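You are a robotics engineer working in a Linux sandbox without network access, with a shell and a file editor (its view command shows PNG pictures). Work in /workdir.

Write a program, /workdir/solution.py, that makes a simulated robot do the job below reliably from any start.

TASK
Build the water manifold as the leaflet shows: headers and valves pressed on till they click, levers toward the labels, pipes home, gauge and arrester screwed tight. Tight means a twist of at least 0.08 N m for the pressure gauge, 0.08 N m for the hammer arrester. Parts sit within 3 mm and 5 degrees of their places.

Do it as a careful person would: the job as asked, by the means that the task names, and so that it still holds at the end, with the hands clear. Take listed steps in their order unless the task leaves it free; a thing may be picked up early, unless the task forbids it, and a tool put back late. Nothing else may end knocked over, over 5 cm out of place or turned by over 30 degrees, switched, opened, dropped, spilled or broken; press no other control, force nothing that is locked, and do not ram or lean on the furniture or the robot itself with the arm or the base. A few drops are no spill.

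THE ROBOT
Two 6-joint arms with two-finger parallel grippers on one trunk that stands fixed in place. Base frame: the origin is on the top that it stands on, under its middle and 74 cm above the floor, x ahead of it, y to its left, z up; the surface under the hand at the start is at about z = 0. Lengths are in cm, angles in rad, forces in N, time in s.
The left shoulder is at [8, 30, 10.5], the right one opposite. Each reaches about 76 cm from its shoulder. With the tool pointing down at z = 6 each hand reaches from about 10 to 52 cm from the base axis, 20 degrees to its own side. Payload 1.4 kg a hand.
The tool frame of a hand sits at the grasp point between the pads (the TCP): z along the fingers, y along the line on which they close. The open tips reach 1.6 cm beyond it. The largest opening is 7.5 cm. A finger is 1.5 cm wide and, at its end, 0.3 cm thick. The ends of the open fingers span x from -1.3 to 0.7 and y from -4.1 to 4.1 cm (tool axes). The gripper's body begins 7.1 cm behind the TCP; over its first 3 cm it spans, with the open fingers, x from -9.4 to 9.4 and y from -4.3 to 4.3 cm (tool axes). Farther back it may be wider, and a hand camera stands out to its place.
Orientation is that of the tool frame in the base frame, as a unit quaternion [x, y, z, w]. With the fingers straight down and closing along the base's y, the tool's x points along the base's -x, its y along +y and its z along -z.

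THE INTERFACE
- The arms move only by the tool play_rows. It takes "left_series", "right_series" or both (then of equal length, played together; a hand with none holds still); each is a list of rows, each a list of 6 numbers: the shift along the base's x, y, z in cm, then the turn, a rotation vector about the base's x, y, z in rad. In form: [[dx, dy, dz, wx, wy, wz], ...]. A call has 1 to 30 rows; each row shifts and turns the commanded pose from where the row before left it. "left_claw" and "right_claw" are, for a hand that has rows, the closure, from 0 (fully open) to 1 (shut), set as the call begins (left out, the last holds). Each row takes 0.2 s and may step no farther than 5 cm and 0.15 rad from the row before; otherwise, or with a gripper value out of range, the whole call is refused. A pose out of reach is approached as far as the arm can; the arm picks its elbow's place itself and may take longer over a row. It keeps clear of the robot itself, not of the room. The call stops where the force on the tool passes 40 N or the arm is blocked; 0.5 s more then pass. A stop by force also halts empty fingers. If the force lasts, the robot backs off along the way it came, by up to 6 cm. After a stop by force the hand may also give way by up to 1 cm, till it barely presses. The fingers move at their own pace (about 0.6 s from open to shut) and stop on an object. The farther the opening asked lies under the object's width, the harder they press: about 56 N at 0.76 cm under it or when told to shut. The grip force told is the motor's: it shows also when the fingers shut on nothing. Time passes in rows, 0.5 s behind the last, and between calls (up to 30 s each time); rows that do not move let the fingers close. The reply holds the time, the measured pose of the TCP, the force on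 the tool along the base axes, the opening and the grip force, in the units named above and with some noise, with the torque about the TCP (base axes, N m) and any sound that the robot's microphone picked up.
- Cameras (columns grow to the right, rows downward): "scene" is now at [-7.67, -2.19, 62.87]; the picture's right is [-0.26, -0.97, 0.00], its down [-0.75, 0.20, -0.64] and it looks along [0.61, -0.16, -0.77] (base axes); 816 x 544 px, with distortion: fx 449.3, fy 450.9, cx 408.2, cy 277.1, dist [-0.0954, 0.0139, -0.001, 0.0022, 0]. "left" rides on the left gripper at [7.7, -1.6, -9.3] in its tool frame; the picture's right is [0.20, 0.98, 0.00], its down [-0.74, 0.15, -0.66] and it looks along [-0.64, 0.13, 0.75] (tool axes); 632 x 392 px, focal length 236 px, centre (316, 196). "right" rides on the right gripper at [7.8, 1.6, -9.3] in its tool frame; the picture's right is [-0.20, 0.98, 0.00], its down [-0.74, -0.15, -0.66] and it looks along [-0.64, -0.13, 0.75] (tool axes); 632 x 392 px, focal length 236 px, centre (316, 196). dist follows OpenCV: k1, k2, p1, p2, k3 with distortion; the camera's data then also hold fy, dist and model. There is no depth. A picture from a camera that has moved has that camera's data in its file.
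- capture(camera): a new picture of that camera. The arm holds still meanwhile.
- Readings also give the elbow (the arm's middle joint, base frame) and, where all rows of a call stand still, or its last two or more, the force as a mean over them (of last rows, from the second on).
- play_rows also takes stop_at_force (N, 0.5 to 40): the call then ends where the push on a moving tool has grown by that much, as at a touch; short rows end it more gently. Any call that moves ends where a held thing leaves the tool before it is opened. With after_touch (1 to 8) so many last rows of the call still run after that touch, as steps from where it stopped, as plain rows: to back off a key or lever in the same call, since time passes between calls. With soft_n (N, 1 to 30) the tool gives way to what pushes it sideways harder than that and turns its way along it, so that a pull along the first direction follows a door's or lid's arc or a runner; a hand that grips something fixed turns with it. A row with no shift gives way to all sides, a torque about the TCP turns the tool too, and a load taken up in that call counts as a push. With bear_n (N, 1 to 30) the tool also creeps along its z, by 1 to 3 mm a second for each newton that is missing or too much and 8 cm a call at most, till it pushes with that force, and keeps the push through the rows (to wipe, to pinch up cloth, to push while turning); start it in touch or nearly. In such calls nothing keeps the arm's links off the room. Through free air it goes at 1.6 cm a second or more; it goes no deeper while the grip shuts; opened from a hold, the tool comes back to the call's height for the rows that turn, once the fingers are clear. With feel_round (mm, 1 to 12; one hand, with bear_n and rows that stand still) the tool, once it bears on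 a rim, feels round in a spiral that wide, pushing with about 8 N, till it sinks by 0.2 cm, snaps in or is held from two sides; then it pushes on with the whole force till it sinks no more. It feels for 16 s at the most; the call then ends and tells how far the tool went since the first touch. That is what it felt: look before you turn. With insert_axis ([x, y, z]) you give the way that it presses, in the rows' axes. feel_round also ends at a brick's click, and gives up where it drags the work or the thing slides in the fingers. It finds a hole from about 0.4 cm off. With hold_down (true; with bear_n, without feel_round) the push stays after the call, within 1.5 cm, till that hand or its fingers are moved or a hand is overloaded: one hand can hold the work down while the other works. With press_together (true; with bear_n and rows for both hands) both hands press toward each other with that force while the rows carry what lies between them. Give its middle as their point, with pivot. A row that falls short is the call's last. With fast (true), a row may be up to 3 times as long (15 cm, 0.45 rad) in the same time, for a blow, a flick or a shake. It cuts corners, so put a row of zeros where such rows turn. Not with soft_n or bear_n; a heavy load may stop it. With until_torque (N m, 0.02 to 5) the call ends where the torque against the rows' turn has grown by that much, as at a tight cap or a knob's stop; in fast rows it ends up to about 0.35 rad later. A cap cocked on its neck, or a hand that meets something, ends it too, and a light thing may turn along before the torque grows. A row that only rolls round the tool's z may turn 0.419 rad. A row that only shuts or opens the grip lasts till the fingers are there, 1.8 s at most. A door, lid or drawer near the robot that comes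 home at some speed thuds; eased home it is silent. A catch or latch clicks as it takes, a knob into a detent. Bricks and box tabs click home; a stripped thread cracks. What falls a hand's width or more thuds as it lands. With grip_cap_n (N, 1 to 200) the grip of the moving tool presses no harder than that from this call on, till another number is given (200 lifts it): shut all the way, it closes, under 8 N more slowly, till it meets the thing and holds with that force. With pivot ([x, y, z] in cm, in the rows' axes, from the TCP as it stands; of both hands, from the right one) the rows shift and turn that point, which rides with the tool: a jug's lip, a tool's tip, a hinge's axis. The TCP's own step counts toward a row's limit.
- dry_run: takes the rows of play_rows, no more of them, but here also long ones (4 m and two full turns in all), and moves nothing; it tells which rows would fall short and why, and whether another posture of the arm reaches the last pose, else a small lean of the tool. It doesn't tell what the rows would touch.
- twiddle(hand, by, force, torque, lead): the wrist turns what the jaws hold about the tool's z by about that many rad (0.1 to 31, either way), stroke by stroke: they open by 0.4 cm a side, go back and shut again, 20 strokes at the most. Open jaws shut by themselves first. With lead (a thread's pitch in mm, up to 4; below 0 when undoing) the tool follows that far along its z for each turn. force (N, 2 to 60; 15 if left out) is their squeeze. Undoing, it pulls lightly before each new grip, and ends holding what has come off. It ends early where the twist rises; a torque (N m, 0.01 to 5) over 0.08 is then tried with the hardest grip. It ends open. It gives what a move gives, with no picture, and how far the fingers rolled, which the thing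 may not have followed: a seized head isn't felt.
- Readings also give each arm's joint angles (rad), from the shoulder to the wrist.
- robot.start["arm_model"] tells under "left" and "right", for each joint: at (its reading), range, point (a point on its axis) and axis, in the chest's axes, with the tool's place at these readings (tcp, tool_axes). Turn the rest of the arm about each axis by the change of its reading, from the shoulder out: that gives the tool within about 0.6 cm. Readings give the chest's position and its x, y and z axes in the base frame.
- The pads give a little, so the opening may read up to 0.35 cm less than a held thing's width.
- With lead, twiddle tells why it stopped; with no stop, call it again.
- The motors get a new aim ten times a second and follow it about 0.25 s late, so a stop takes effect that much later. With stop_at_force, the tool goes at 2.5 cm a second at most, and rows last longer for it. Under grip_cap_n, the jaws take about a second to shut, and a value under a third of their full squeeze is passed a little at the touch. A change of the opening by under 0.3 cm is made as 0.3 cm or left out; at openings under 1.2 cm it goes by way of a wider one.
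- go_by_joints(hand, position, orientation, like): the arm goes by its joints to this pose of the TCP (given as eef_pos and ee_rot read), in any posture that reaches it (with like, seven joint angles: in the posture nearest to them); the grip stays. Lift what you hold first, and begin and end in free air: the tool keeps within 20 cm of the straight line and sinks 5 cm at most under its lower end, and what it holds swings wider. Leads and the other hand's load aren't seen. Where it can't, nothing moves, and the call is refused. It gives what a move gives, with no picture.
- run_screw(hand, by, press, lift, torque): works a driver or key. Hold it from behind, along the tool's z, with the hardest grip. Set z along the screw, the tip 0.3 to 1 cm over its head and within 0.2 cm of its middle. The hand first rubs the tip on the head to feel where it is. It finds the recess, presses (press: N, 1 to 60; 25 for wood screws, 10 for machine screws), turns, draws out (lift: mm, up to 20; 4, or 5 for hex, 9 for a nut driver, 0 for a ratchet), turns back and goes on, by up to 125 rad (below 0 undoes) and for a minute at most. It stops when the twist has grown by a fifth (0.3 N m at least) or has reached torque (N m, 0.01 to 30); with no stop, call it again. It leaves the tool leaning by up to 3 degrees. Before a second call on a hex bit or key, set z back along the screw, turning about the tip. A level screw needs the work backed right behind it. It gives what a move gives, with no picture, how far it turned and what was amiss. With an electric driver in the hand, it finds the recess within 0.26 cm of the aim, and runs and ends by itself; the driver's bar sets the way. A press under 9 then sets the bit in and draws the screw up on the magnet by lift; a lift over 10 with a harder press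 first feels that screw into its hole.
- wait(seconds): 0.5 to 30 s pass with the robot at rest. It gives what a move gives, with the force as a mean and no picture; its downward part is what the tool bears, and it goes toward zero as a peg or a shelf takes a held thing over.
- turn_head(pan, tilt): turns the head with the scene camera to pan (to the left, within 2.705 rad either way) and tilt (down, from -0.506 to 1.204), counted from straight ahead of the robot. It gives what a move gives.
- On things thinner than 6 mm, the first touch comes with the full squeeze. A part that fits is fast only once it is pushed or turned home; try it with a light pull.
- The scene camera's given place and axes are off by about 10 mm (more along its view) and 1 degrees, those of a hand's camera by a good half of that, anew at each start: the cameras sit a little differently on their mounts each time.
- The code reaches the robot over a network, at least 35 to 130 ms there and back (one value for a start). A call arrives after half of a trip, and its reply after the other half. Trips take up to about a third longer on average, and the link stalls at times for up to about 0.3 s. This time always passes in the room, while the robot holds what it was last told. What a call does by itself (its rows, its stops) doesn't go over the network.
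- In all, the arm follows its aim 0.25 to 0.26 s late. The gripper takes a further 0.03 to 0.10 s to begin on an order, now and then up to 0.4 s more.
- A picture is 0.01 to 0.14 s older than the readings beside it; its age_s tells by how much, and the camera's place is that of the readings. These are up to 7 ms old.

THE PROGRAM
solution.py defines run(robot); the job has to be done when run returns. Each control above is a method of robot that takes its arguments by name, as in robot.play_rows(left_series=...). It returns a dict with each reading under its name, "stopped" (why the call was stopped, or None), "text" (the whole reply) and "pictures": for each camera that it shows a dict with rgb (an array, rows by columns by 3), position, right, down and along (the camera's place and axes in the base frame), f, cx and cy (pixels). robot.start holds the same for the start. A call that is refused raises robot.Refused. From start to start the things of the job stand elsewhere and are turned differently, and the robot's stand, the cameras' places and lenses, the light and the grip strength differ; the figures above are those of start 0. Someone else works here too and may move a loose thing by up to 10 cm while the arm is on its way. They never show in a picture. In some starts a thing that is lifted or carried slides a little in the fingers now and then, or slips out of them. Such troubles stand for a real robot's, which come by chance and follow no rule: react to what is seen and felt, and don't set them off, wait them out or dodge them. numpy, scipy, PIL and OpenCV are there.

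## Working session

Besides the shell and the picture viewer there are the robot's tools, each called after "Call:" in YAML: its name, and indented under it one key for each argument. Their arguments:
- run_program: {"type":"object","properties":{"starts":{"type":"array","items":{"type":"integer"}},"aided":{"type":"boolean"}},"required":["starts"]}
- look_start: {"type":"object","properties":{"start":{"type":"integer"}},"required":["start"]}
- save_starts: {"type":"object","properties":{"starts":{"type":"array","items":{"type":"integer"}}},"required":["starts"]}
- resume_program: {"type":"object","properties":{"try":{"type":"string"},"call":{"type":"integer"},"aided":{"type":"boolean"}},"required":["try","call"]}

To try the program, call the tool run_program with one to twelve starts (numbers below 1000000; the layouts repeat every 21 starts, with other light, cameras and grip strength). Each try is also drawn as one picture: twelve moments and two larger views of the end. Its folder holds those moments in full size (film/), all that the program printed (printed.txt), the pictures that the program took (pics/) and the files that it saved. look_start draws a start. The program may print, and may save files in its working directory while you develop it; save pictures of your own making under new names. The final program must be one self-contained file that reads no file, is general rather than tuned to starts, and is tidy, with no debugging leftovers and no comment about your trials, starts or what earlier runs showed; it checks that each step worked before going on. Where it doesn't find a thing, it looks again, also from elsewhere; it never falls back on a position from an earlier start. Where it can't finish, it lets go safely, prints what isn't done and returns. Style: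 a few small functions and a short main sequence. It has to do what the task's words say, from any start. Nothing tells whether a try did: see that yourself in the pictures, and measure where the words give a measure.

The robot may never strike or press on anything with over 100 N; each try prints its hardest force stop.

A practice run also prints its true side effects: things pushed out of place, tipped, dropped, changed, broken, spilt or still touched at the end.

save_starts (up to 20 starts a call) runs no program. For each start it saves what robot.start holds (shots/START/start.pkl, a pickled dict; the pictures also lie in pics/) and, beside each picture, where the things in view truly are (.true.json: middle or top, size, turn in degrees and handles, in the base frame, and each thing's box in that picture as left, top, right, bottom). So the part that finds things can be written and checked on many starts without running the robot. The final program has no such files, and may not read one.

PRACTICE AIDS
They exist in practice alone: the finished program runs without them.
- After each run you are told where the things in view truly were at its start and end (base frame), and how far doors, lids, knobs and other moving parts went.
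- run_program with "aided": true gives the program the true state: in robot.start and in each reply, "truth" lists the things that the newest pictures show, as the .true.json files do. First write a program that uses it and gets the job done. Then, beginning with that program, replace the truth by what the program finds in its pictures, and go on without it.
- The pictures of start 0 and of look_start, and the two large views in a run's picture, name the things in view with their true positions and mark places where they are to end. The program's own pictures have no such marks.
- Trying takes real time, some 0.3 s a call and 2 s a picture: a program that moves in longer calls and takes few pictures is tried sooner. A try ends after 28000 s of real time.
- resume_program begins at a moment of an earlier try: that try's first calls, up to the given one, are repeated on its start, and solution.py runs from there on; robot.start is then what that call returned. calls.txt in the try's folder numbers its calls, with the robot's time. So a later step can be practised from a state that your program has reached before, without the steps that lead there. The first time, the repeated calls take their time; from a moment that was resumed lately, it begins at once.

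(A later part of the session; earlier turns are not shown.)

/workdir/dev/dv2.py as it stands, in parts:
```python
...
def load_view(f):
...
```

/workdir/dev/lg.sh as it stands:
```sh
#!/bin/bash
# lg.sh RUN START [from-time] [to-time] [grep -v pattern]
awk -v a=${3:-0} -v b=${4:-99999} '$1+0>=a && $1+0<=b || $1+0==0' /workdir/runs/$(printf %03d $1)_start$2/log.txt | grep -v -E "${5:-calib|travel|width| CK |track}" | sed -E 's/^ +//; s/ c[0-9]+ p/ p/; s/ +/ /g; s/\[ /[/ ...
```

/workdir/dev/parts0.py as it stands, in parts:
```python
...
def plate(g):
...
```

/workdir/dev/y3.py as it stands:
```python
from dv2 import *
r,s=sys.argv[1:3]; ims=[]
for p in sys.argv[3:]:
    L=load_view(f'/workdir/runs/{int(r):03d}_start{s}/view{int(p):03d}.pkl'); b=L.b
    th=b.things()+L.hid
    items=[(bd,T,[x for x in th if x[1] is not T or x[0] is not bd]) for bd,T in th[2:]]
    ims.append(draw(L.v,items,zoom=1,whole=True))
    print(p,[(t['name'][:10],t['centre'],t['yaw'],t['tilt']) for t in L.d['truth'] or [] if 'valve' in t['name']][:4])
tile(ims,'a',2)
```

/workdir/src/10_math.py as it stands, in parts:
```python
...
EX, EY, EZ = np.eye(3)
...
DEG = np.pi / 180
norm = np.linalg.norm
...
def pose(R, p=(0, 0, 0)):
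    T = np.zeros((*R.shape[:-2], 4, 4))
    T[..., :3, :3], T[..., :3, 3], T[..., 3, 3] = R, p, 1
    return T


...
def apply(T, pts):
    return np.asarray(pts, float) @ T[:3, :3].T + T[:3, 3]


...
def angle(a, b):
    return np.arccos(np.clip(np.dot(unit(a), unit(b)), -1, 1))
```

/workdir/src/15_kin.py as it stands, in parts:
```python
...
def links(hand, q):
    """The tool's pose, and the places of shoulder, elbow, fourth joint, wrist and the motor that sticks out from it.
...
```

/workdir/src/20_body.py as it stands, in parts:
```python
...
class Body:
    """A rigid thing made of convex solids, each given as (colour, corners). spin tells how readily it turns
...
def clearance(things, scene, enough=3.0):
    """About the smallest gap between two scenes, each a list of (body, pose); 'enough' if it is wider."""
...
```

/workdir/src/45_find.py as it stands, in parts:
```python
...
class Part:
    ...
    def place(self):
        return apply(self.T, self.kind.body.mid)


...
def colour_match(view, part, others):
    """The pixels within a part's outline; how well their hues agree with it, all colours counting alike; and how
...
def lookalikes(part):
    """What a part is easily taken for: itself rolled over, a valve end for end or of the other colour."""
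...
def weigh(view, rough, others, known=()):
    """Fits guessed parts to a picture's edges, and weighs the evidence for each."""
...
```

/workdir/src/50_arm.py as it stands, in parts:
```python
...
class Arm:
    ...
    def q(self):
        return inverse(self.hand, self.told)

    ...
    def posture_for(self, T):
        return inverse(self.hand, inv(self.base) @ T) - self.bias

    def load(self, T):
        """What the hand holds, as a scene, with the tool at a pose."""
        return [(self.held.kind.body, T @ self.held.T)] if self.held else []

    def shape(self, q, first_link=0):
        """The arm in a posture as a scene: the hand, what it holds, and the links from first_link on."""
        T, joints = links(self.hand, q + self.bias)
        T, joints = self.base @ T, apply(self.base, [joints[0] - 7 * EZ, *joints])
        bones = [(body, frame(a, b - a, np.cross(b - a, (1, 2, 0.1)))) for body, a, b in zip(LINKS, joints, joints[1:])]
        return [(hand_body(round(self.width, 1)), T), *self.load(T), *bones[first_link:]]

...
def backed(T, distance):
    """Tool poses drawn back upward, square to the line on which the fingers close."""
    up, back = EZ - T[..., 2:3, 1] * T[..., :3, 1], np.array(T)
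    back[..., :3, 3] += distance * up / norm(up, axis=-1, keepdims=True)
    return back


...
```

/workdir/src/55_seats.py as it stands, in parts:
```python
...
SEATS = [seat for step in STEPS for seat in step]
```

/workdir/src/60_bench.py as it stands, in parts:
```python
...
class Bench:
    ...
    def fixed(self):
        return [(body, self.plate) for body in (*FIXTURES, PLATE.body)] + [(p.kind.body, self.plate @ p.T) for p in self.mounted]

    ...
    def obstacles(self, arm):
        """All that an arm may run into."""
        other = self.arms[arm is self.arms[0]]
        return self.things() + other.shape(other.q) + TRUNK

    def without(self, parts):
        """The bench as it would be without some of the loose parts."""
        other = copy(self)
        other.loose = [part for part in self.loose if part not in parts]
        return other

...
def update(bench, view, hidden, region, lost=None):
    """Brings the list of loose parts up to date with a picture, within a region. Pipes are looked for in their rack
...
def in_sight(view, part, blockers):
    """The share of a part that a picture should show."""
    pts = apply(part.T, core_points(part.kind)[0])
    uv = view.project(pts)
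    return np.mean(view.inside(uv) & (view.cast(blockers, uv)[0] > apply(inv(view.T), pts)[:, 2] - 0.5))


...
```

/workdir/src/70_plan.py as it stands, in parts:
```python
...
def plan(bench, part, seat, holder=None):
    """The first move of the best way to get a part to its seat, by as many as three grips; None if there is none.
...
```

View /workdir/v/a.png

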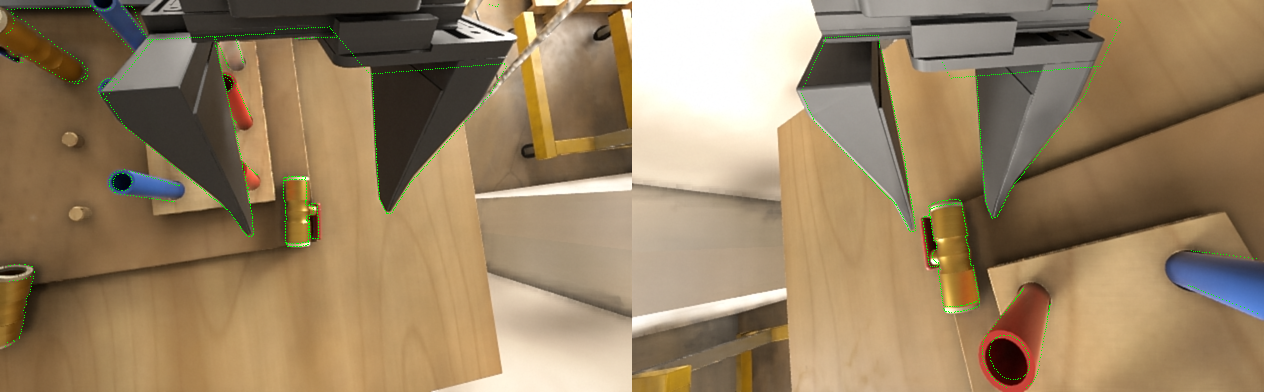

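```bash
cd /workdir/dev; W=200 ./lg.sh 26 10 1546 2100 "calib| CK |track|press|twist|idle|view|width|load|held est|lineup|settle" | awk '/update/{ if ($0 ~ /\[(4[89]|5[0-9]|6[0-9])\.[0-9]* -/) {sub(/blue plas.*/,""); print}; next} !/travel/{print}' | head -24; python3 y3.py 26 10 133 134 >/dev/null
```

```text
1553.9 p131 update red lever [51.7 -50.9 2.1] 0.56; red plast [46.2 -41.1 5.4] 0.67; red plast [46. -46.9 5.4] 0.85
1553.9 p131 PLAN red lever valve [51.7 -50.94 2.08] right steps 3 h[0. 0. 1.5] w2.9/3.6 tilt 33->36 to [21. -21. 2.] up0 cost 3.0
1582.4 p132 pre 0.85 [0.06 -0.06 0.18] [-1.09 12.89 0.45]
1582.4 p132 SETBACK out of reach
1588.7 p133 update red lever [51.6 -51.1 2.3] 0.69; 
1588.7 p133 PLAN red lever valve [51.59 -51.08 2.34] NONE
1588.7 p133 PLAN red lever valve [51.59 -51.08 2.34] right steps 3 h[0. 0. 3.4] w7.5/7.5 tilt 16->41 to [23. -2. 2.] up0 cost 5.1
1588.7 p133 PLAN red lever valve [51.59 -51.08 2.34] NONE
1588.7 p133 PLAN red lever valve [51.59 -51.08 2.34] NONE
1588.7 p133 PLAN red lever valve [51.59 -51.08 2.34] right steps 3 h[0. 0. 3.4] w7.5/7.5 tilt 16->41 to [23. -2. 2.] up0 cost 5.2
1588.7 p133 PLAN red lever valve [51.59 -51.08 2.34] NONE
1621.2 p134 update red plast [46.3 -47.1 5.4] 0.83; red lever [51.5 -50.8 1.5] 0.37; 
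1638.0 p135 update red plast [46.3 -40.8 5.4] 0.75; red plast [46.1 -46.7 5.4] 0.75; blue leve [51.6 -50.5 1.5] 0.49
1755.0 p151 update blue leve [23. -55.3 1.7] 0.77; red lever [51.5 -50.7 2.2] 0.75; 
1892.1 p168 update 
2086.2 p196 TIMEOUT
2086.2 p196 Traceback (most recent call last):
File "solution.py", line 2052, in run
try: _run(Spy(robot))
~~~~^^^^^^^^^^^^
File "solution.py", line 1951, in run
keep_at(bench, lambda: advance(bench, step), lambda: all(map(bench.done, step)), 16 * len(step))
~~~~~~~^^^^^^^^^^^^^^^^^^^^^^^^^^^^^^^^^^^^^^^^^^^^^^^^^^^^^^^^^^^^^^^^^^^^^^^^^^^^^^^^^^^^^^^^^
File "solution.py", line 1911, in keep_at
```

View /workdir/v/a.png

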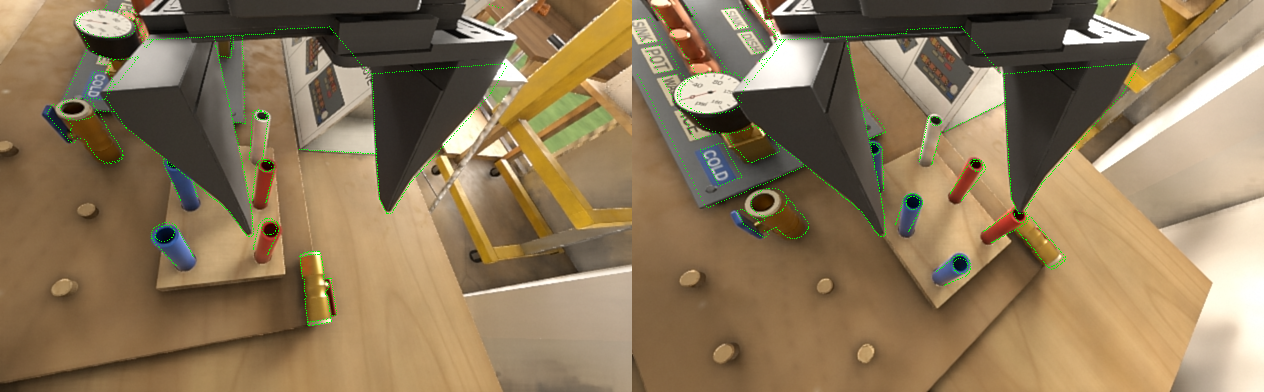

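```bash
cd /workdir/dev; W=330 ./lg.sh 26 10 1630 1790 "calib| CK |track|press|twist|idle|view|width|load|held est|lineup|settle" | sed -E 's/miss .*//; s/(blue|red|white) plas[t]? \[[^]]*\] [0-9.]+;?//g; s/ +/ /g' | grep -v travel| head -30
```

```text
1638.0 p135 update blue leve [51.6 -50.5 1.5] 0.49
1645.5 p136 update blue leve [13.5 -33.4 1.2] 0.64; blue leve [23.6 -55. 1.7] 0.60; blue leve [30. -34. 4.3] 0.60; white pla [46.4 -34.9 5.4] 0.39
1658.3 p137 update 
1665.8 p138 update blue leve [13.5 -33.6 1.2] 0.64; blue leve [16.3 -50.4 1.3] 0.63
1671.8 p139 update blue leve [23.4 -55.2 1.7] 0.78; blue leve [16.3 -50.5 1.4] 0.80
1678.8 p140 update blue leve [23.3 -55. 1.6] 0.78; 
1685.6 p141 update blue leve [29.8 -33.8 4.3] 0.59; white pla [46.2 -34.8 5.4] 0.69; 
1692.3 p142 update 
1707.5 p143 update 
1710.9 p144 update 
1714.4 p145 update 
1717.9 p146 update 
1723.2 p147 update blue leve [13.5 -33.5 1.2] 0.70; blue leve [23.6 -55.1 1.7] 0.61; blue leve [30. -34. 4.3] 0.60; white pla [46.4 -34.8 5.4] 0.38
1735.3 p148 update 
1740.9 p149 update blue leve [13.6 -33.7 1.1] 0.73; blue leve [29.9 -33.9 4.3] 0.56
1747.6 p150 update blue leve [16.1 -50.4 1.4] 0.80; blue leve [23.2 -55.1 1.8] 0.78
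1755.0 p151 update blue leve [23. -55.3 1.7] 0.77; red lever [51.5 -50.7 2.2] 0.75; white pla [46.2 -35.1 5.4] 0.59; 
1767.4 p152 update 
1775.7 p153 update blue leve [13.6 -33.5 1.1] 0.69; blue leve [23.6 -55. 1.7] 0.63; blue leve [30. -34. 4.3] 0.59; white pla [46.5 -34.9 5.4] 0.38
File "solution.py", line 2052, in run
try: _run(Spy(robot))
~~~~^^^^^^^^^^^^
File "solution.py", line 1951, in run
keep_at(bench, lambda: advance(bench, step), lambda: all(map(bench.done, step)), 16 * len(step))
~~~~~~~^^^^^^^^^^^^^^^^^^^^^^^^^^^^^^^^^^^^^^^^^^^^^^^^^^^^^^^^^^^^^^^^^^^^^^^^^^^^^^^^^^^^^^^^^
File "solution.py", line 1911, in keep_at
action()
~~~~~~^^
File "solution.py", line 1951, in <lambda>
keep_at(bench, lambda: advance(bench, step), lambda: all(map(bench.done, step)), 16 * len(step))
```

```bash
cd /workdir/dev; python3 y3.py 26 10 152 135 >/dev/null; cat > y4.py <<'E'
from dv2 import *
r,s,p,x,y=sys.argv[1:6]
L=load_view(f'/workdir/runs/{int(r):03d}_start{s}/view{int(p):03d}.pkl'); b=L.b
part=min(b.loose,key=lambda q:norm(q.place[:2]-(float(x),float(y))))
bl=b.fixed()+L.hid
print(part.kind.name,part.place,'sight',in_sight(L.v,part,bl),'agree',colour_match(L.v,part,bl).agreement)
for f in weigh(L.v,[part]+lookalikes(part),bl): print(f.part.kind.name,f.part.place,'%.2f'%f.part.match,f.part.sure,'%.0f'%f.evidence)
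E
python3 y4.py 26 10 152 51 -51;  python3 y4.py 26 10 135 51 -51; python3 y4.py 26 10 134 51 -51
```

```text
red lever valve [ 51.546 -50.687   2.215] sight 1.0 agree 0.47445283575445474
red lever valve [ 51.586 -50.916   2.137] 0.27 False 398
blue lever valve [ 51.609 -50.911   2.175] 0.14 False 269
blue lever valve [ 51.608 -50.931   2.091] 0.15 False 287
red lever valve [ 51.57  -50.915   2.154] 0.17 False 292
red lever valve [ 51.322 -50.92    1.939] 0.19 False 330
red lever valve [ 51.459 -50.754   1.544] sight 0.8888888888888888 agree 0.5071822924370445
red lever valve [ 51.572 -50.482   1.503] 0.50 False 1024
blue lever valve [ 51.572 -50.482   1.503] 0.50 False 1024
blue lever valve [ 51.566 -50.497   1.538] 0.51 False 1041
red lever valve [ 51.572 -50.482   1.503] 0.50 False 1024
red lever valve [ 51.566 -50.497   1.538] 0.51 False 1041
red lever valve [ 51.838 -50.488   1.686] 0.46 True 860
red lever valve [ 51.197 -50.423   1.442] 0.47 False 1010
red lever valve [ 51.587 -51.081   2.344] sight 1.0 agree 0.41569473060685946
red lever valve [ 51.351 -50.614   2.235] 0.32 False 432
blue lever valve [ 51.284 -50.583   2.306] 0.26 False 392
blue lever valve [ 51.296 -50.628   2.21 ] 0.28 False 405
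red lever valve [ 51.351 -50.614   2.235] 0.32 False 432
red lever valve [ 51.335 -50.593   2.245] 0.42 False 498
red lever valve [ 50.984 -50.582   2.123] 0.28 False 392
red lever valve [ 51.291 -50.56    2.353] 0.28 False 394
```

View /workdir/v/a.png

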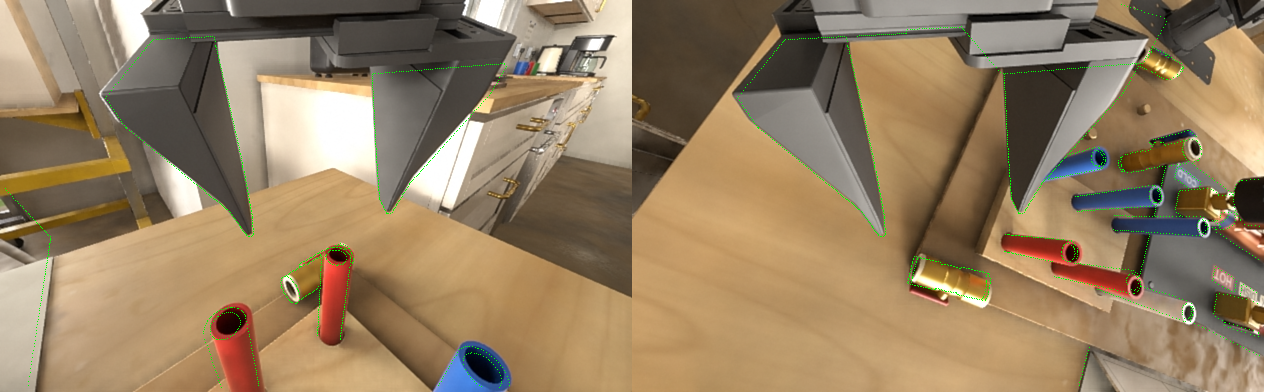

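```bash
cd /workdir/dev; for rs in "23 6" "26 27" "23 11" "26 32" "23 12" "26 33"; do echo "== $rs"; W=170 ./lg.sh $rs 0 2100 "zzz" | grep -E "PLAN red lever valve \[ ?[45][0-9]|SHOVE" | grep -v "cost 0.0" | awk '!s[$6 $7 $9 $10]++' | head -5; done
```

```text
== 23 6
1274.6 p106 PLAN red lever valve [51.93 -37.63 2.21] NONE
1551.4 p122 PLAN red lever valve [51.99 -37.43 2.15] NONE
1584.5 p123 PLAN red lever valve [51.87 -37.04 2.08] NONE
1823.9 p132 PLAN red lever valve [51.87 -37.04 2.08] right steps 3 h[0. 0. 3.4] w7.5/7.5 tilt 26->40 to [24. 5. 2.] up0 cost 2.1
== 26 27
1029.3 p75 PLAN red lever valve [52.17 -35.81 2.22] NONE
1328.7 p93 PLAN red lever valve [53.15 -37.55 2.22] right steps 1 h[0. 0. 0.7] w2.9/4.3 tilt 12->12 to [22. -12. 2.] up0 cost 5.5
1328.7 p93 SHOVE right [52.17 -35.81 2.22] [0.49 -0.87 -0. ] 3 [0.24 -0.24 -0.94]
1367.6 p93 PLAN red lever valve [52.11 -41.81 2.22] NONE
1367.6 p93 PLAN red lever valve [52.15 -37.81 2.22] NONE
== 23 11
1088.1 p75 PLAN red lever valve [42.31 -57.61 1.3 ] right steps 2 h[-0.5 -0.1 4.9] w4.2/5.0 tilt 24->63 to [24. -11. 1.] up1 cost 1.4
1263.2 p87 PLAN red lever valve [54.33 -44.29 1.83] NONE
1458.6 p95 PLAN red lever valve [54.49 -44.57 1.74] NONE
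1512.3 p98 PLAN red lever valve [54.58 -44.69 1.71] right steps 2 h[0. 0. 5.4] w3.4/4.3 tilt 31->63 to [24. 9. 1.] up1 cost 4.6
== 26 32
1145.3 p91 PLAN red lever valve [41.9 -57.45 1.26] right steps 2 h[-0.5 -0.1 5.9] w5.1/5.4 tilt 25->63 to [23. -11. 1.] up1 cost 1.9
1341.0 p103 PLAN red lever valve [54.2 -44.49 1.16] NONE
1371.5 p104 PLAN red lever valve [53.89 -44.41 1.65] NONE
1371.5 p104 PLAN red lever valve [53.89 -44.41 1.65] right steps 1 h[0. 0. 1.5] w2.9/4.3 tilt 19->19 to [23. -7. 3.] up-0 cost 5.3
1415.9 p106 PLAN red lever valve [54.14 -44.53 1.69] NONE
== 23 12
1481.8 p112 PLAN red lever valve [52.19 -37.14 1.63] NONE
1564.6 p115 PLAN red lever valve [52.19 -37.14 1.63] right steps 3 h[0. 0. 3.4] w7.5/7.5 tilt 16->14 to [21. 7. 2.] up0 cost 2.6
1609.9 p117 PLAN red lever valve [51.99 -37.16 2.09] NONE
1609.9 p117 PLAN red lever valve [51.99 -37.16 2.09] right steps 3 h[0. 0. 3.4] w7.5/7.5 tilt 17->22 to [23. 2. 2.] up0 cost 2.5
== 26 33
171.8 p25 SHOVE left [38.3 31.72 2.48] [-0.5 -0.87 0. ] 7 [0. 0. -1.]
204.6 p25 SHOVED True [35.3 26.53 2.48]
1499.0 p102 PLAN red lever valve [52.1 -39.23 2.07] NONE
1531.5 p103 PLAN red lever valve [51.95 -39.38 2.02] NONE
1531.5 p103 PLAN red lever valve [51.95 -39.38 2.02] right steps 3 h[-0.5 -0.1 4.9] w4.2/5.4 tilt 19->18 to [22. 6. 2.] up0 cost 2.0
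```

```bash
cd /workdir/dev; cat w5.py; cat > y5.py <<'E'
from dv2 import *
import dv2
r,s,p,x,y=sys.argv[1:6]
L=load_view(f'/workdir/runs/{int(r):03d}_start{s}/view{int(p):03d}.pkl'); b=L.b
for a in b.arms: a.shunned=[]; a.held=None
update(b,L.v,L.hid,lambda pt: norm(pt[:2]-(float(x),float(y)))<12)
part=min(b.loose,key=lambda q:norm(q.place[:2]-(float(x),float(y))))
print(part.kind.name,part.place,'axis',part.T[:3,2],'lever',-part.T[:3,0], 'plate',b.plate[:3,3])
seat=[s for s in SEATS if s.kind is part.kind][1]
near=sorted((o for o in b.loose if o is not part),key=lambda o:norm(o.place-part.place))[:6]
print([(o.kind.name[:9],o.place.round(0).tolist()) for o in near])
def d(m): return m and '%s steps %d h%s w%.1f tilt %.0f cost %.1f'%(m.arm.hand,m.steps,np.round(m.grip.middle,1),m.width,angle((m.start@m.grip.T)[:3,2],-EZ)/DEG,m.cost)
for n in range(0,7): print(n,d(plan(b.without(near[:n]),part,seat)))
E
python3 y5.py 26 27 75 52 -36; python3 y5.py 26 32 103 54 -44;  python3 y5.py 26 33 102 52 -39
```

```text
"""why a part can't be gripped: w5.py RUN s p x y"""
from dv2 import *
run,s,p=map(int,sys.argv[1:4]); xy=np.array(sys.argv[4:6],float)
L=load_view(f'/workdir/runs/{run:03d}_start{s}/view{p:03d}.pkl'); b=L.b
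for A in b.arms: A.shunned=[]
part=min(b.loose,key=lambda q:norm(q.place[:2]-xy)); kind=part.kind
print(kind.name,part.place,'axis',part.T[:3,2],'x',part.T[:3,0],'in plate',apply(inv(b.plate),part.place))
relief=Relief(b.things(part)[1:]+TRUNK); rows=[]
for A in b.arms:
  for T in same_poses(part):
    for k,some in enumerate(grips(kind)):
        handy,snug=handy_grips(kind,k,tuple(T[2,:3].round(2)))
        if not len(handy): continue
        tools=T@np.array([some[i].T for i in handy]); at=A.posture_for(tools); ab=A.posture_for(backed(tools,LIFT))
        hand=hand_points(some[0].width); margin=np.clip(-0.08*hand[:,2],0,0.7)
        room=(relief.room(placed(tools,hand)-margin[:,None]*np.float32(EZ))-margin).min(1)
        er=elbow_room(A,at,hand); ea=elbow_room(A,ab,hand); sp=np.minimum(leeway(at),leeway(ab)+.03)
        for j,i in enumerate(handy): rows.append((A.hand,some[i].middle,some[i].width,round(angle(tools[j,:3,2],-EZ)/DEG),sp[j],room[j],er[j],ea[j]))
def show(t,sel):
    print(t,len(sel))
    for r in sel[:5]: print('   ',r[0],np.round(r[1],1),r[2],'tilt',r[3],'spare %.2f room %.2f elbow %.1f above %.1f'%r[4:])
show('free',sorted([r for r in rows if r[4]>.07 and r[5]>.1],key=lambda r:-min(r[6:])))
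show('elbow ok',sorted([r for r in rows if r[4]>.07 and min(r[6:])>2.5],key=lambda r:-r[5]))
show('room ok',sorted([r for r in rows if r[5]>.1 and min(r[6:])>2.5],key=lambda r:-r[4]))
save('a',draw(L.v,[(part.kind.body,part.T,L.hid)],whole=True,zoom=1.0))
red lever valve [ 52.174 -35.807   2.217] axis [-0.124  0.992  0.027] lever [-0.984 -0.126  0.128] plate [ 36.73  -10.205   1.8  ]
[('white pla', [48.0, -36.0, 5.0]), ('red plast', [48.0, -42.0, 5.0]), ('blue plas', [41.0, -36.0, 5.0]), ('blue plas', [41.0, -41.0, 5.0]), ('red plast', [48.0, -48.0, 5.0]), ('blue leve', [36.0, -33.0, 2.0])]
0 None
1 None
2 None
3 None
4 right steps 3 h[0.  0.  3.4] w7.4 tilt 20 cost 3.6
5 right steps 3 h[0.  0.  3.4] w7.4 tilt 20 cost 3.6
6 right steps 3 h[0.  0.  3.4] w7.4 tilt 20 cost 3.6
red lever valve [ 54.203 -44.486   1.155] axis [-0.127 -0.989  0.071] lever [ 0.678 -0.139 -0.722] plate [ 36.919 -10.248   1.8  ]
[('red plast', [48.0, -47.0, 5.0]), ('red plast', [48.0, -41.0, 5.0]), ('white pla', [48.0, -35.0, 5.0]), ('blue plas', [41.0, -47.0, 5.0]), ('blue plas', [41.0, -41.0, 5.0]), ('blue plas', [41.0, -35.0, 5.0])]
0 None
1 None
2 None
3 None
4 None
5 None
6 None
red lever valve [ 52.097 -39.227   2.067] axis [0.345 0.939 0.001] lever [-0.939  0.345  0.012] plate [ 36.42  -11.236   1.8  ]
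[('white pla', [48.0, -36.0, 5.0]), ('red plast', [48.0, -43.0, 5.0]), ('red plast', [48.0, -48.0, 5.0]), ('red plast', [49.0, -49.0, 5.0]), ('blue plas', [41.0, -36.0, 5.0]), ('blue plas', [41.0, -42.0, 5.0])]
0 None
1 None
2 None
3 None
4 None
5 right steps 3 h[0.  0.  3.4] w7.5 tilt 17 cost 2.6
6 right steps 3 h[0.  0.  3.4] w7.5 tilt 17 cost 2.6
```

```bash
cd /workdir/dev; W=175 ./lg.sh 26 32 1371 1800 "calib| CK |press|twist|idle|view|width|load|held est|lineup|settle|NONE" | sed -E 's/miss .*//; s/(blue|red|white) plas[t]? \[[^]]*\] [0-9.]+;?//g; s/ +/ /g' | grep -v -E "track [0-9] " | head -44
```

```text
1371.5 p103 travel right [47.43 -51.17 13.74] 
1371.5 p104 update red lever [53.9 -44.4 1.7] 0.75; white pla [48. -35.6 5.4] 0.47; red plast [47.9 -47.5 5.4
1371.5 p104 PLAN red lever valve [53.89 -44.41 1.65] right steps 1 h[0. 0. 1.5] w2.9/4.3 tilt 19->19 to [23. -7. 3.] up-0 cost 5.3
1410.5 p104 travel right [53.24 -42.83 6.81] 
1410.5 p105 pre 0.91 [0.11 0.06 -0.12] [0.5 3.59 0.28]
1410.5 p105 SETBACK out of reach
1415.9 p105 travel right [49.93 -41.41 16.24] 
1415.9 p106 update red lever [54.1 -44.5 1.7] 0.82; white pla [48.2 -35.7 5.4]
1415.9 p106 PLAN red lever valve [54.14 -44.53 1.69] right steps 1 h[0. 0. 1.5] w2.9/4.3 tilt 9->9 to [23. -7. 3.] up-0 cost 3.4
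1451.0 p106 travel right [53.42 -42.33 6.29] 
1451.0 p107 pre 0.87 [-0.27 -0.18 -0.16] [3.22 27.56 -0.39]
1451.0 p107 SETBACK the red lever valve isn't where it was
1451.0 p107 SETBACK the red lever valve can't be gripped
1481.3 p107 travel right [49.44 -41.89 16.31] 
1481.3 p108 update red lever [54.1 -44.5 1.7] 0.86; white pla [48.2 -35.6 5.4] 0.68; red plast [47.9 -47.6 5.4
1481.3 p108 PLAN red lever valve [54.11 -44.46 1.68] right steps 2 h[0. 0. 5.4] w3.4/4.3 tilt 31->63 to [23. -1. 1.] up1 cost 4.9
1481.3 p108 PLAN red lever valve [54.11 -44.46 1.68] right steps 2 h[0. 0. 5.4] w3.4/4.3 tilt 31->63 to [23. -1. 1.] up1 cost 4.9
1481.3 p108 PLAN red plastic pipe [47.93 -47.63 5.43] right steps 1 h[0. 0. 5.6] w3.6/3.6 tilt 16->18 to [23. -10. 1.] up1 cost 0.6
1519.6 p108 travel right [47.88 -47.6 9.93] 
1519.6 p109 pre 0.73 [-0.14 -0.09 -0.1 ] [0.19 -0.62 0.04]
1532.0 p110 PLAN red plastic pipe [47.97 -47.85 9.47] right steps 1 h[0. 0. 5.6] w3.6/3.6 tilt 17->17 to [23. -10. 1.] up1 cost 0.0
1544.0 p110 travel right [23.19 -10.11 9.94] 
1551.7 p111 PLAN red lever valve [54.11 -44.46 1.68] right steps 2 h[0. 0. 5.4] w3.4/4.3 tilt 31->63 to [23. -1. 1.] up1 cost 4.9
1570.2 p111 travel right [51.94 -46.79 6.8 ] 
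1570.2 p112 pre 0.94 [-0.26 0.4 0.11] [0.47 5.77 -0.16]
1570.2 p112 SETBACK out of reach
1576.0 p112 travel right [50.12 -43.05 13.05] 
1576.0 p113 update red lever [54.1 -44.3 1.7] 0.87; white pla [48.1 -35.3 5.4] 0.66; 
1576.0 p113 PLAN red lever valve [54.08 -44.32 1.67] right steps 3 h[0. 0. 5.4] w3.4/4.3 tilt 29->63 to [23. 10. 1.] up1 cost 3.6
1601.6 p113 travel right [52.28 -46.8 6.62] 
1601.6 p114 pre 0.74 [0.05 0.08 -0.01] [-0.13 -0.92 0.77]
1619.9 p115 PLAN red lever valve [53.94 -44.38 5.74] right steps 3 h[0. 0. 5.4] w2.3/3.3 tilt 30->64 to [23. 10. 1.] up1 cost 0.0
1619.9 p115 SETBACK no clear way for the right arm
1637.6 p116 PLAN red lever valve [53.97 -44.66 6.25] right steps 3 h[0. 0. 5.4] w2.3/3.5 tilt 30->64 to [23. 10. 1.] up1 cost 0.0
1637.6 p116 SETBACK no clear way for the right arm
1654.8 p117 PLAN red lever valve [54.04 -44.72 6.59] right steps 3 h[0. 0. 5.4] w2.3/3.5 tilt 30->64 to [23. 10. 1.] up1 cost 0.0
1654.8 p117 SETBACK no clear way for the right arm
1668.0 p118 PLAN red lever valve [54.1 -44.77 6.8 ] right steps 3 h[0. 0. 5.4] w2.3/3.5 tilt 30->64 to [23. 10. 1.] up1 cost 0.0
1668.0 p118 SETBACK no clear way for the right arm
1684.0 p119 PLAN red lever valve [54.12 -44.79 7.01] right steps 3 h[0. 0. 5.4] w2.3/3.3 tilt 30->64 to [23. -15. 1.] up1 cost 0.0
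1709.5 p119 travel right [21.77 -15.47 10.52] 
1723.1 p120 PLAN red lever valve [23.17 -15.11 4.3 ] right steps 2 h[-0.5 -0.1 3.9] w5.4/5.4 tilt 0->0 to [24. -0. 1.] up1 cost 0.5
1746.1 p120 travel right [23.45 -14.61 8.6 ] 
1746.1 p121 pre 0.32 [0.97 0.91 -0.06] [-1.04 2.15 2.82]
```

```bash
cd /workdir/dev; cat > y6.py <<'E'
import sys,glob,pickle
import numpy as np
for d in sys.argv[1:]:
    last={}
    for f in sorted(glob.glob(f'/workdir/runs/{d}/view*.pkl')):
        D=pickle.load(open(f,'rb'))
        for t in D['truth'] or []:
            if t['name'] in('mounting plate',) or 'rack' in t['name'] or 'leaflet' in t['name'] or 'board' in t['name']:
                c=np.r_[t['centre'],t['yaw']/5]; n=t['name']
                if n in last and np.abs(c-last[n]).max()>0.19: print(d,f[-7:-4],'t%.0f'%D['t'],n,last[n],'->',c)
                if n not in last or np.abs(c-last[n]).max()>0.19: last[n]=c
E
python3 y6.py $(cd ../runs; ls -d 026_* 024_* 023_*)
```

```text
(no output)
```

```bash
cd /workdir/dev; python3 - <<'E'
import glob,pickle
import numpy as np
print({t['name'] for f in glob.glob('/workdir/runs/026_start32/view00*.pkl') for t in pickle.load(open(f,'rb'))['truth'] or []})
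last=None
for f in sorted(glob.glob('/workdir/runs/026_start32/view*.pkl')):
    D=pickle.load(open(f,'rb'))
    for t in D['truth'] or []:
        if t['name']=='cold water header' and D['t']>600:
            c=np.r_[t['centre'],t['yaw']]
            if last is None or np.abs(c-last).max()>0.15: print(f[-7:-4],'t%.0f'%D['t'],c); last=c
E
```

```text
{'white plastic pipe', 'cold water header', 'pressure gauge', 'hot water header', 'red plastic pipe', 'red lever valve', 'blue lever valve', 'hammer arrester', 'blue plastic pipe'}
073 t736 [ 32.8  -9.5   4.6 -90. ]
212 t3143 [ 33.3  -6.9   4.7 -91. ]
```

```bash
cd /workdir/dev; W=175 ./lg.sh 26 32 3040 3160 "calib| CK |press|twist|idle|view|held est|lineup|NONE" | sed -E 's/(blue|red|white) plas[t]? \[[^]]*\] [0-9.]+;?//g; s/ +/ /g' | grep -v -E "track [0-9] " | head -44
```

```text
3050.5 p208 travel left [27.06 43.28 14.24] miss [0.18 -0.30 -0.10|-0.6 -0.1 0.4]
3051.4 p208 width 5.22 -> 5.21 grip 0.10
3065.0 p208 travel right [22.69 3.83 6.34] miss [-0.07 0.01 -0.41|-2.0 1.5 1.1]
3065.0 p209 pre 0.55 [-0.07 -0.29 -0.81] [2.5 0.32 -0.04]
3068.1 p209 settle right miss [-0.08 -0.19 -0.97|-3.0 1.3 0.5] F [0.8, 0.8, -1.0] tare 1.57
3070.4 p209 settle right miss [-0.03 0.05 -0.02|-0.6 0.4 0.3] F [0.4, 1.4, 0.9] tare 2.07
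3074.4 p209 settle right miss [0.18 0.37 0.90|1.6 -0.6 0.3] F [-2.2, -1.7, 0.7] tare 2.07
3076.8 p209 settle right miss [0.24 0.50 0.94|1.7 -0.7 0.2] F [-1.1, -0.9, 2.7] tare 2.07
3079.1 p209 settle right miss [0.27 0.52 0.94|1.7 -0.7 0.2] F [-1.5, -0.5, 2.4] tare 2.07
3081.3 p209 width 0 -> 3.44 grip 58.70
3083.9 p209 width 0 -> 3.44 grip 59.30
3083.9 p210 load [0.34, 0.41, 0.23, 0.39, 0.33, 0.61, 0.32] 35 0.41 105 [0.18 -0.03 0.22|20.7 -0.1 -21.5]
3083.9 p210 PLAN blue lever valve [23.91 5.62 6.17] right steps 2 h[-0.5 -0.1 4.9] w5.2/5.0 tilt 40->43 to [24. -20. 1.] up1 cost 0.0
3114.4 p210 travel right [23.03 -20.67 9.12] miss [-0.17 0.31 0.05|3.2 1.1 -0.1]
3114.4 p211 load [0.6, 0.59, 0.77, 0.67, 0.17, 0.67, 0.58] 7 0.77 92 [-0.34 0.01 -0.01|-19.9 0.5 20.8]
3119.8 p211 settle right miss [-1.39 -0.46 1.11|1.8 6.0 -0.4] F [-3.3, -7.9, 3.5] tare 2.07
3122.2 p211 settle right miss [-1.39 -0.46 1.03|1.7 5.8 -0.0] F [-3.9, -8.2, 3.5] tare 2.07
3124.6 p211 settle right miss [-1.41 -0.45 0.85|1.6 5.6 -0.0] F [-5.0, -9.4, 2.5] tare 2.07
3126.3 p211 width 5.02 -> 5.02 grip 0.10
3127.8 p211 PLAN blue lever valve [23.12 -20.11 4.3 ] right steps 1 h[0. 0. 5.4] w4.3/4.3 tilt 9->9 to [33. -18. 5.] up1 cost 0.6
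3136.1 p211 width 4.32 -> 4.25 grip 0.10
3142.6 p211 say play_rows heard: pop
3142.6 p211 travel right [23.52 -19.6 9.84] miss [-0.12 0.21 -0.06|0.2 2.4 -0.4]
3142.6 p212 pre 0.92 [-1.13 -0.99 -0.16] [0.12 0.39 -4.34]
3142.6 p212 SETBACK the blue lever valve isn't where it was
3142.6 p212 PLAN blue lever valve [21.96 -21.06 4.15] right steps 1 h[0. 0. 5.4] w4.3/4.3 tilt 0->0 to [33. -18. 5.] up1 cost 2.1
3151.1 p212 width 4.30 -> 4.31 grip 0.00
3152.4 p212 travel right [22.47 -20.79 9.28] miss [0.01 0.07 -0.47|-0.2 1.8 0.9]
3152.4 p213 pre 0.95 [-0.13 -0.24 0.08] [0.03 0.43 -0.14]
3155.4 p213 settle right miss [-0.17 -0.08 -0.46|-0.8 2.7 0.6] F [-0.4, 1.6, -0.7] tare 2.55
3157.8 p213 settle right miss [-0.09 -0.00 0.01|-0.1 0.5 0.1] F [-0.2, 0.1, -1.1] tare 2.19
File "solution.py", line 2052, in run
try: _run(Spy(robot))
~~~~^^^^^^^^^^^^
File "solution.py", line 1951, in run
keep_at(bench, lambda: advance(bench, step), lambda: all(map(bench.done, step)), 16 * len(step))
~~~~~~~^^^^^^^^^^^^^^^^^^^^^^^^^^^^^^^^^^^^^^^^^^^^^^^^^^^^^^^^^^^^^^^^^^^^^^^^^^^^^^^^^^^^^^^^^
File "solution.py", line 1911, in keep_at
action()
~~~~~~^^
File "solution.py", line 1951, in <lambda>
keep_at(bench, lambda: advance(bench, step), lambda: all(map(bench.done, step)), 16 * len(step))
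~~~~~~~^^^^^^^^^^^^^
File "solution.py", line 2042, in advance
```

```bash
cd /workdir/dev; cat > y7.py <<'E'
from dv2 import *
r,s,p=sys.argv[1:4]; dz=float(sys.argv[4])
L=load_view(f'/workdir/runs/{int(r):03d}_start{s}/view{int(p):03d}.pkl'); b=L.b; A=L.arm
names=['table','board','rack','leaflet']+['peg']*8+['plate']+[p.kind.name+str(apply(b.plate,p.place).round()) for p in b.mounted]+[p.kind.name for p in b.loose]+['other']*6+['trunk']*5
print('tool',A.pose[:3,3],'x',A.pose[:3,0],'z',A.pose[:3,2],'q',A.q)
for h in (0,dz):
  q=A.posture_for(backed(A.pose,h)); sh=A.shape(q,1); obst=b.obstacles(A)
  hb,T=sh[0]; pieces=[(Body([s]),T) for s in hb.solids]+sh[1:]
  r=sorted((round(float(clearance([s],[o],4)),1),i,names[j]) for i,s in enumerate(pieces) for j,o in enumerate(obst) if j>1)
  print(h,[x for x in r if x[0]<3][:8], apply(A.base,np.array(links(A.hand,q+A.bias)[1][2:])).round(1).tolist())
E
python3 y7.py 26 32 211 -3; python3 y7.py 26 32 212 0; python3 y3.py 26 32 211 212 > /dev/null
```

```text
tool [ 23.058 -20.733   9.057] x [-0.121  0.678  0.725] z [-0.123  0.714 -0.689] q [-0.284 -0.011  2.358  1.237  0.871  1.028]
0 [(-1.1, 13, 'trunk'), (2.4, 8, 'pressure gauge[ 33. -24.   7.]'), (2.8, 4, 'pressure gauge[ 33. -24.   7.]'), (2.8, 5, 'pressure gauge[ 33. -24.   7.]')] [[28.7, -36.5, 24.0], [25.6, -35.6, 17.3], [30.8, -37.2, 14.8]]
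-3.0 [(-1.1, 13, 'trunk'), (1.7, 6, 'peg'), (1.8, 7, 'peg'), (2.1, 8, 'pressure gauge[ 33. -24.   7.]'), (2.3, 7, 'plate'), (2.3, 12, 'plate'), (2.6, 4, 'pressure gauge[ 33. -24.   7.]'), (2.6, 6, 'plate')] [[28.7, -36.5, 21.0], [25.7, -35.6, 14.3], [30.8, -37.2, 11.8]]
tool [ 23.539 -19.543   9.813] x [-0.864 -0.488 -0.125] z [ 0.097  0.082 -0.992] q [ 0.524 -0.222  2.111  1.125  1.543  0.091]
0 [(-1.9, 12, 'trunk'), (0.7, 0, 'blue lever valve'), (1.3, 3, 'blue lever valve'), (2.7, 1, 'blue lever valve'), (2.8, 4, 'blue lever valve')] [[24.9, -19.2, 34.2], [25.7, -18.8, 26.9], [30.9, -15.8, 27.6]]
0.0 [(-1.9, 12, 'trunk'), (0.7, 0, 'blue lever valve'), (1.3, 3, 'blue lever valve'), (2.7, 1, 'blue lever valve'), (2.8, 4, 'blue lever valve')] [[24.9, -19.2, 34.2], [25.7, -18.8, 26.9], [30.9, -15.8, 27.6]]
```

View /workdir/v/a.png

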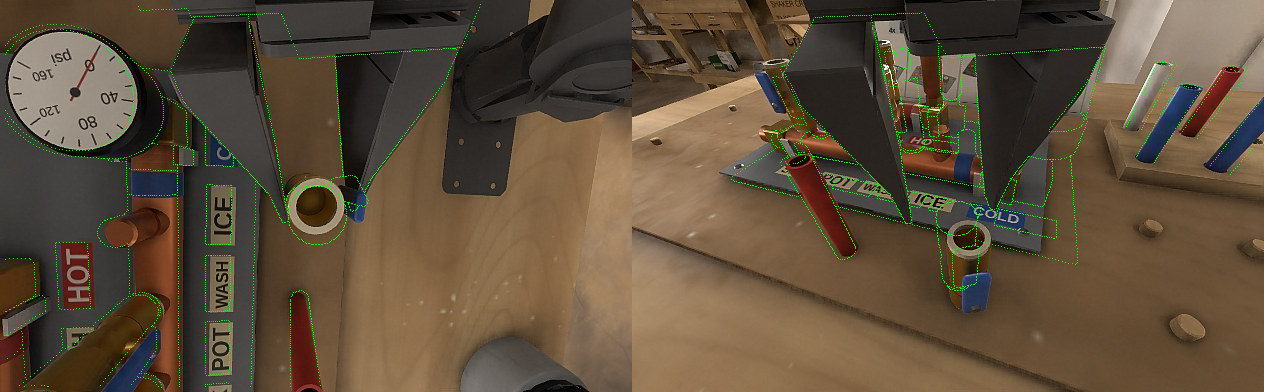

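```bash
cd /workdir/dev; W=175 ./lg.sh 26 27 1700 1850 "calib| CK |twist|idle|view|NONE|track|update|width" | sed -E 's/(blue|red|white) plas[t]? \[[^]]*\] [0-9.]+;?//g; s/ +/ /g' | head -50
```

```text
1702.6 p104 load [0.78, 0.77, 0.59, 0.77, 0.37, 0.79, 0.38] 7 0.78 169 [-0.16 -0.06 -0.05|-2.7 0.1 -2.3]
1702.6 p104 held est-true [-0.4 0.06 0.04] true [22.5, 9.9, 5.9] yaw 149.00 tilt 90
1702.6 p104 PLAN red lever valve [22.76 9.91 5.94] left steps 2 h[-0.5 -0.1 3.9] w5.4/5.3 tilt 37->54 to [23. 0. 1.] up1 cost 0.0
1726.4 p104 travel left [23.66 0.46 8.87] miss [0.12 -0.31 -0.07|0.2 0.1 -0.0]
1726.4 p105 load [0.81, 0.74, 0.62, 0.78, 0.35, 0.78, 0.33] 7 0.81 166 [-0.01 -0.01 0.01|-0.3 -0.2 -0.2]
1726.4 p105 held est-true [-0.19 -0.13 0.06] true [22.9, -0.1, 8.2] yaw 62.00 tilt 1
1730.8 p105 settle left miss [0.02 -0.10 0.05|0.1 -0.1 -0.1] F [-0.4, 0.0, -1.7] tare 0.40
1734.5 p105 PLAN red lever valve [23.15 -0.05 4.3 ] right steps 1 h[0. 0. 5.4] w4.3/4.3 tilt 18->18 to [43. -7. 5.] up1 cost 0.6
1751.3 p105 travel left [26.68 42.12 14.03] miss [0.04 -0.51 -0.07|-1.0 -0.0 -1.3]
1764.3 p105 travel right [22.72 0.27 10.03] miss [0.14 -0.01 0.11|-0.3 -0.2 -0.5]
1764.3 p106 pre 0.83 [-0.01 0.17 -0.1 ] [0.17 -0.13 0.46]
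1767.5 p106 settle right miss [0.09 -0.02 -0.08|-0.3 -0.0 -0.0] F [0.7, 1.5, 0.2] tare 1.04
1771.5 p106 settle right miss [0.02 0.02 -0.06|-0.1 0.0 0.0] F [0.7, 0.8, 0.1] tare 1.04
1775.0 p107 load [0.77, 0.49, 0.41, 0.77, 0.43, 0.77, 0.33] 7 0.77 142 [-0.02 0.03 -0.12|-0.3 0.0 -0.0]
1775.0 p107 held est-true [-0.12 0.02 0.04] true [22.9, 0.3, 8.3] yaw 62.00 tilt 0
1775.0 p107 PLAN red lever valve [23.33 0.27 8.34] right steps 1 h[0. 0. 5.4] w4.3/4.3 tilt 18->18 to [43. -7. 5.] up1 cost 0.0
1803.3 p107 travel right [43.52 -6.72 14.04] miss [0.12 0.25 0.02|0.3 -0.3 0.9]
1803.3 p108 load [0.77, 0.46, 0.4, 0.77, 0.52, 0.77, 0.33] 7 0.77 141 [-0.03 -0.04 0.05|0.5 0.2 -0.0]
1803.3 p108 held est-true [0.34 -0.26 0.15] true [42.1, -6.2, 12.4] yaw -88.00 tilt 1
1808.5 p108 settle right miss [0.14 0.21 0.16|0.2 -0.1 0.3] F [0.5, 0.7, -1.7] tare 0.85
1808.5 p109 load [0.78, 0.47, 0.39, 0.78, 0.38, 0.78, 0.37] 7 0.78 140 [0.00 0.00 -0.01|-0.1 -0.0 0.0]
1808.5 p109 held est-true [0.19 -0.19 0.05] true [42.2, -6.3, 11.4] yaw -89.00 tilt 1
1808.5 p109 lineup 0.28 0.12 0.58
1812.3 p109 settle right miss [0.19 0.08 0.24|0.4 -0.6 0.1] F [0.0, 0.1, -1.7] tare 0.32
1812.3 p110 load [0.74, 0.46, 0.4, 0.74, 0.52, 0.74, 0.37] 7 0.74 140 [0.00 0.00 -0.00|-0.0 -0.0 0.1]
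1812.3 p110 held est-true [0.26 -0.22 0.03] true [42.2, -6.4, 11.5] yaw -89.00 tilt 1
1812.3 p110 lineup 0.26 0.21 0.81
1816.0 p110 settle right miss [-0.05 -0.10 -0.09|-0.1 0.1 -0.1] F [0.7, 1.4, -0.9] tare 0.41
1816.0 p111 load [0.72, 0.4, 0.36, 0.71, 0.51, 0.71, 0.3] 7 0.72 140 [-0.00 0.01 0.00|-0.1 0.0 -0.0]
1816.0 p111 held est-true [0.2 -0.18 -0.01] true [42.0, -6.6, 11.2] yaw -89.00 tilt 1
1816.0 p111 lineup 0.10 -0.14 0.10
1825.4 p112 load [0.72, 0.41, 0.35, 0.73, 0.5, 0.73, 0.32] 7 0.72 140 [0.01 -0.01 -0.01|0.2 0.0 0.1]
1825.4 p112 held est-true [0.16 -0.22 -0.05] true [41.8, -6.8, 9.8] yaw -89.00 tilt 1
1825.4 p112 down 0 [0.1 -0.02 -0. ] 1.17 0.49 0.77
1828.0 p112 settle right miss [-0.91 -0.71 -1.27|-2.2 3.3 -0.1] F [1.3, 0.2, -0.4] tare 0.41
1829.7 p112 settle right miss [-0.93 -0.46 -2.12|-2.1 3.4 0.1] F [-0.1, -1.3, -0.7] tare 0.41
1829.7 p112 press 10 -3.33 2.86 [-0.1, -1.3, -0.7] 2.31
1831.3 p112 settle right miss [-0.15 -0.08 -0.25|0.2 -0.1 -0.1] F [-1.1, -1.1, 11.4] tare 0.41
1831.3 p112 press 15 -3.58 3.00 [-1.1, -1.1, 11.4] 2.31
1832.9 p112 settle right miss [-0.01 -0.01 -0.10|0.4 -0.2 -0.1] F [0.2, -0.3, 17.3] tare 0.41
1832.9 p112 press 20 -3.69 2.99 [0.2, -0.3, 17.3] 2.31
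1834.6 p112 settle right miss [-0.15 -0.03 -0.12|0.2 -0.0 0.0] F [-1.8, -2.2, 20.6] tare 0.41
1834.6 p112 press 24 -3.81 3.13 [-1.8, -2.2, 20.6] 2.31
1836.2 p112 settle right miss [-0.25 -0.03 -0.23|-0.0 0.1 0.1] F [0.5, 0.3, 24.4] tare 0.41
1836.2 p112 press 28 -4.04 3.37 [0.5, 0.3, 24.4] 2.29
1837.8 p112 settle right miss [-0.31 -0.07 -0.54|-0.1 0.5 -0.0] F [-2.2, -1.4, 26.7] tare 0.41
1837.8 p112 press 32 -4.57 3.72 [-2.2, -1.4, 26.7] 2.31
1839.5 p112 settle right miss [-0.02 0.04 -0.09|0.2 -0.1 0.0] F [-2.1, -1.5, 31.0] tare 0.41
1839.5 p112 press 35 -4.66 3.70 [-2.1, -1.5, 31.0] 2.31
1840.7 p112 say play_rows stopped in row 3 (right hand): the arm was blocked; the commanded pose is now the measured one
```

```bash
cd /workdir/dev; cat > y6.py <<'E'
import sys,glob,pickle
import numpy as np
for d in sys.argv[1:]:
    done={}
    for l in open(f'/workdir/runs/{d}/log.txt'):
        if 'DONE' in l and 'header' in l: done[' '.join(l.split()[4:7])]=float(l.split()[0])
    last={}
    for f in sorted(glob.glob(f'/workdir/runs/{d}/view*.pkl')):
        D=pickle.load(open(f,'rb'))
        for t in D['truth'] or []:
            n=t['name']
            if n in done and D['t']>=done[n]:
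                c=np.r_[t['centre'],(t['yaw']+90)/10,t['tilt']/10]
                ref=last.get(n,np.array([32.8,-9.5,4.6,0,0] if 'cold' in n else [42.8,-4,4.6,0,0]))
                if np.abs(c-ref).max()>0.19: print(d,f[-7:-4],'t%.0f'%D['t'],n,c); last[n]=c
E
python3 y6.py $(cd ../runs; ls -d 026_* 024_*); grep -h -E "heard.*pop" ../runs/02[346]*/log.txt | wc -l; grep -E "heard.*pop" ../runs/02[346]*/log.txt | cut -c9-120
```

```text
026_start27 094 t1402 hot water header [ 45.1 -22.9   4.6   6.5   1.6]
026_start27 095 t1447 hot water header [ 46.  -23.6   4.4   7.4   0.9]
026_start32 212 t3143 cold water header [33.3 -6.9  4.7 -0.1  0. ]
026_start32 212 t3143 hot water header [43.4 -1.5  4.6 -0.1  0. ]
6
023_start1/log.txt: 232.4 c94 p34    say play_rows heard: pop
024_start34/log.txt: 529.6 c230 p70    say play_rows heard: pop
026_start27/log.txt:1366.8 c496 p93    say play_rows heard: pop, thud / stopped in row 21 (right hand): the held
026_start30/log.txt:1016.3 c402 p97    say play_rows heard: pop
026_start32/log.txt:3142.6 c1085 p211    say play_rows heard: pop
026_start37/log.txt: 523.5 c220 p57    say play_rows heard: pop
```

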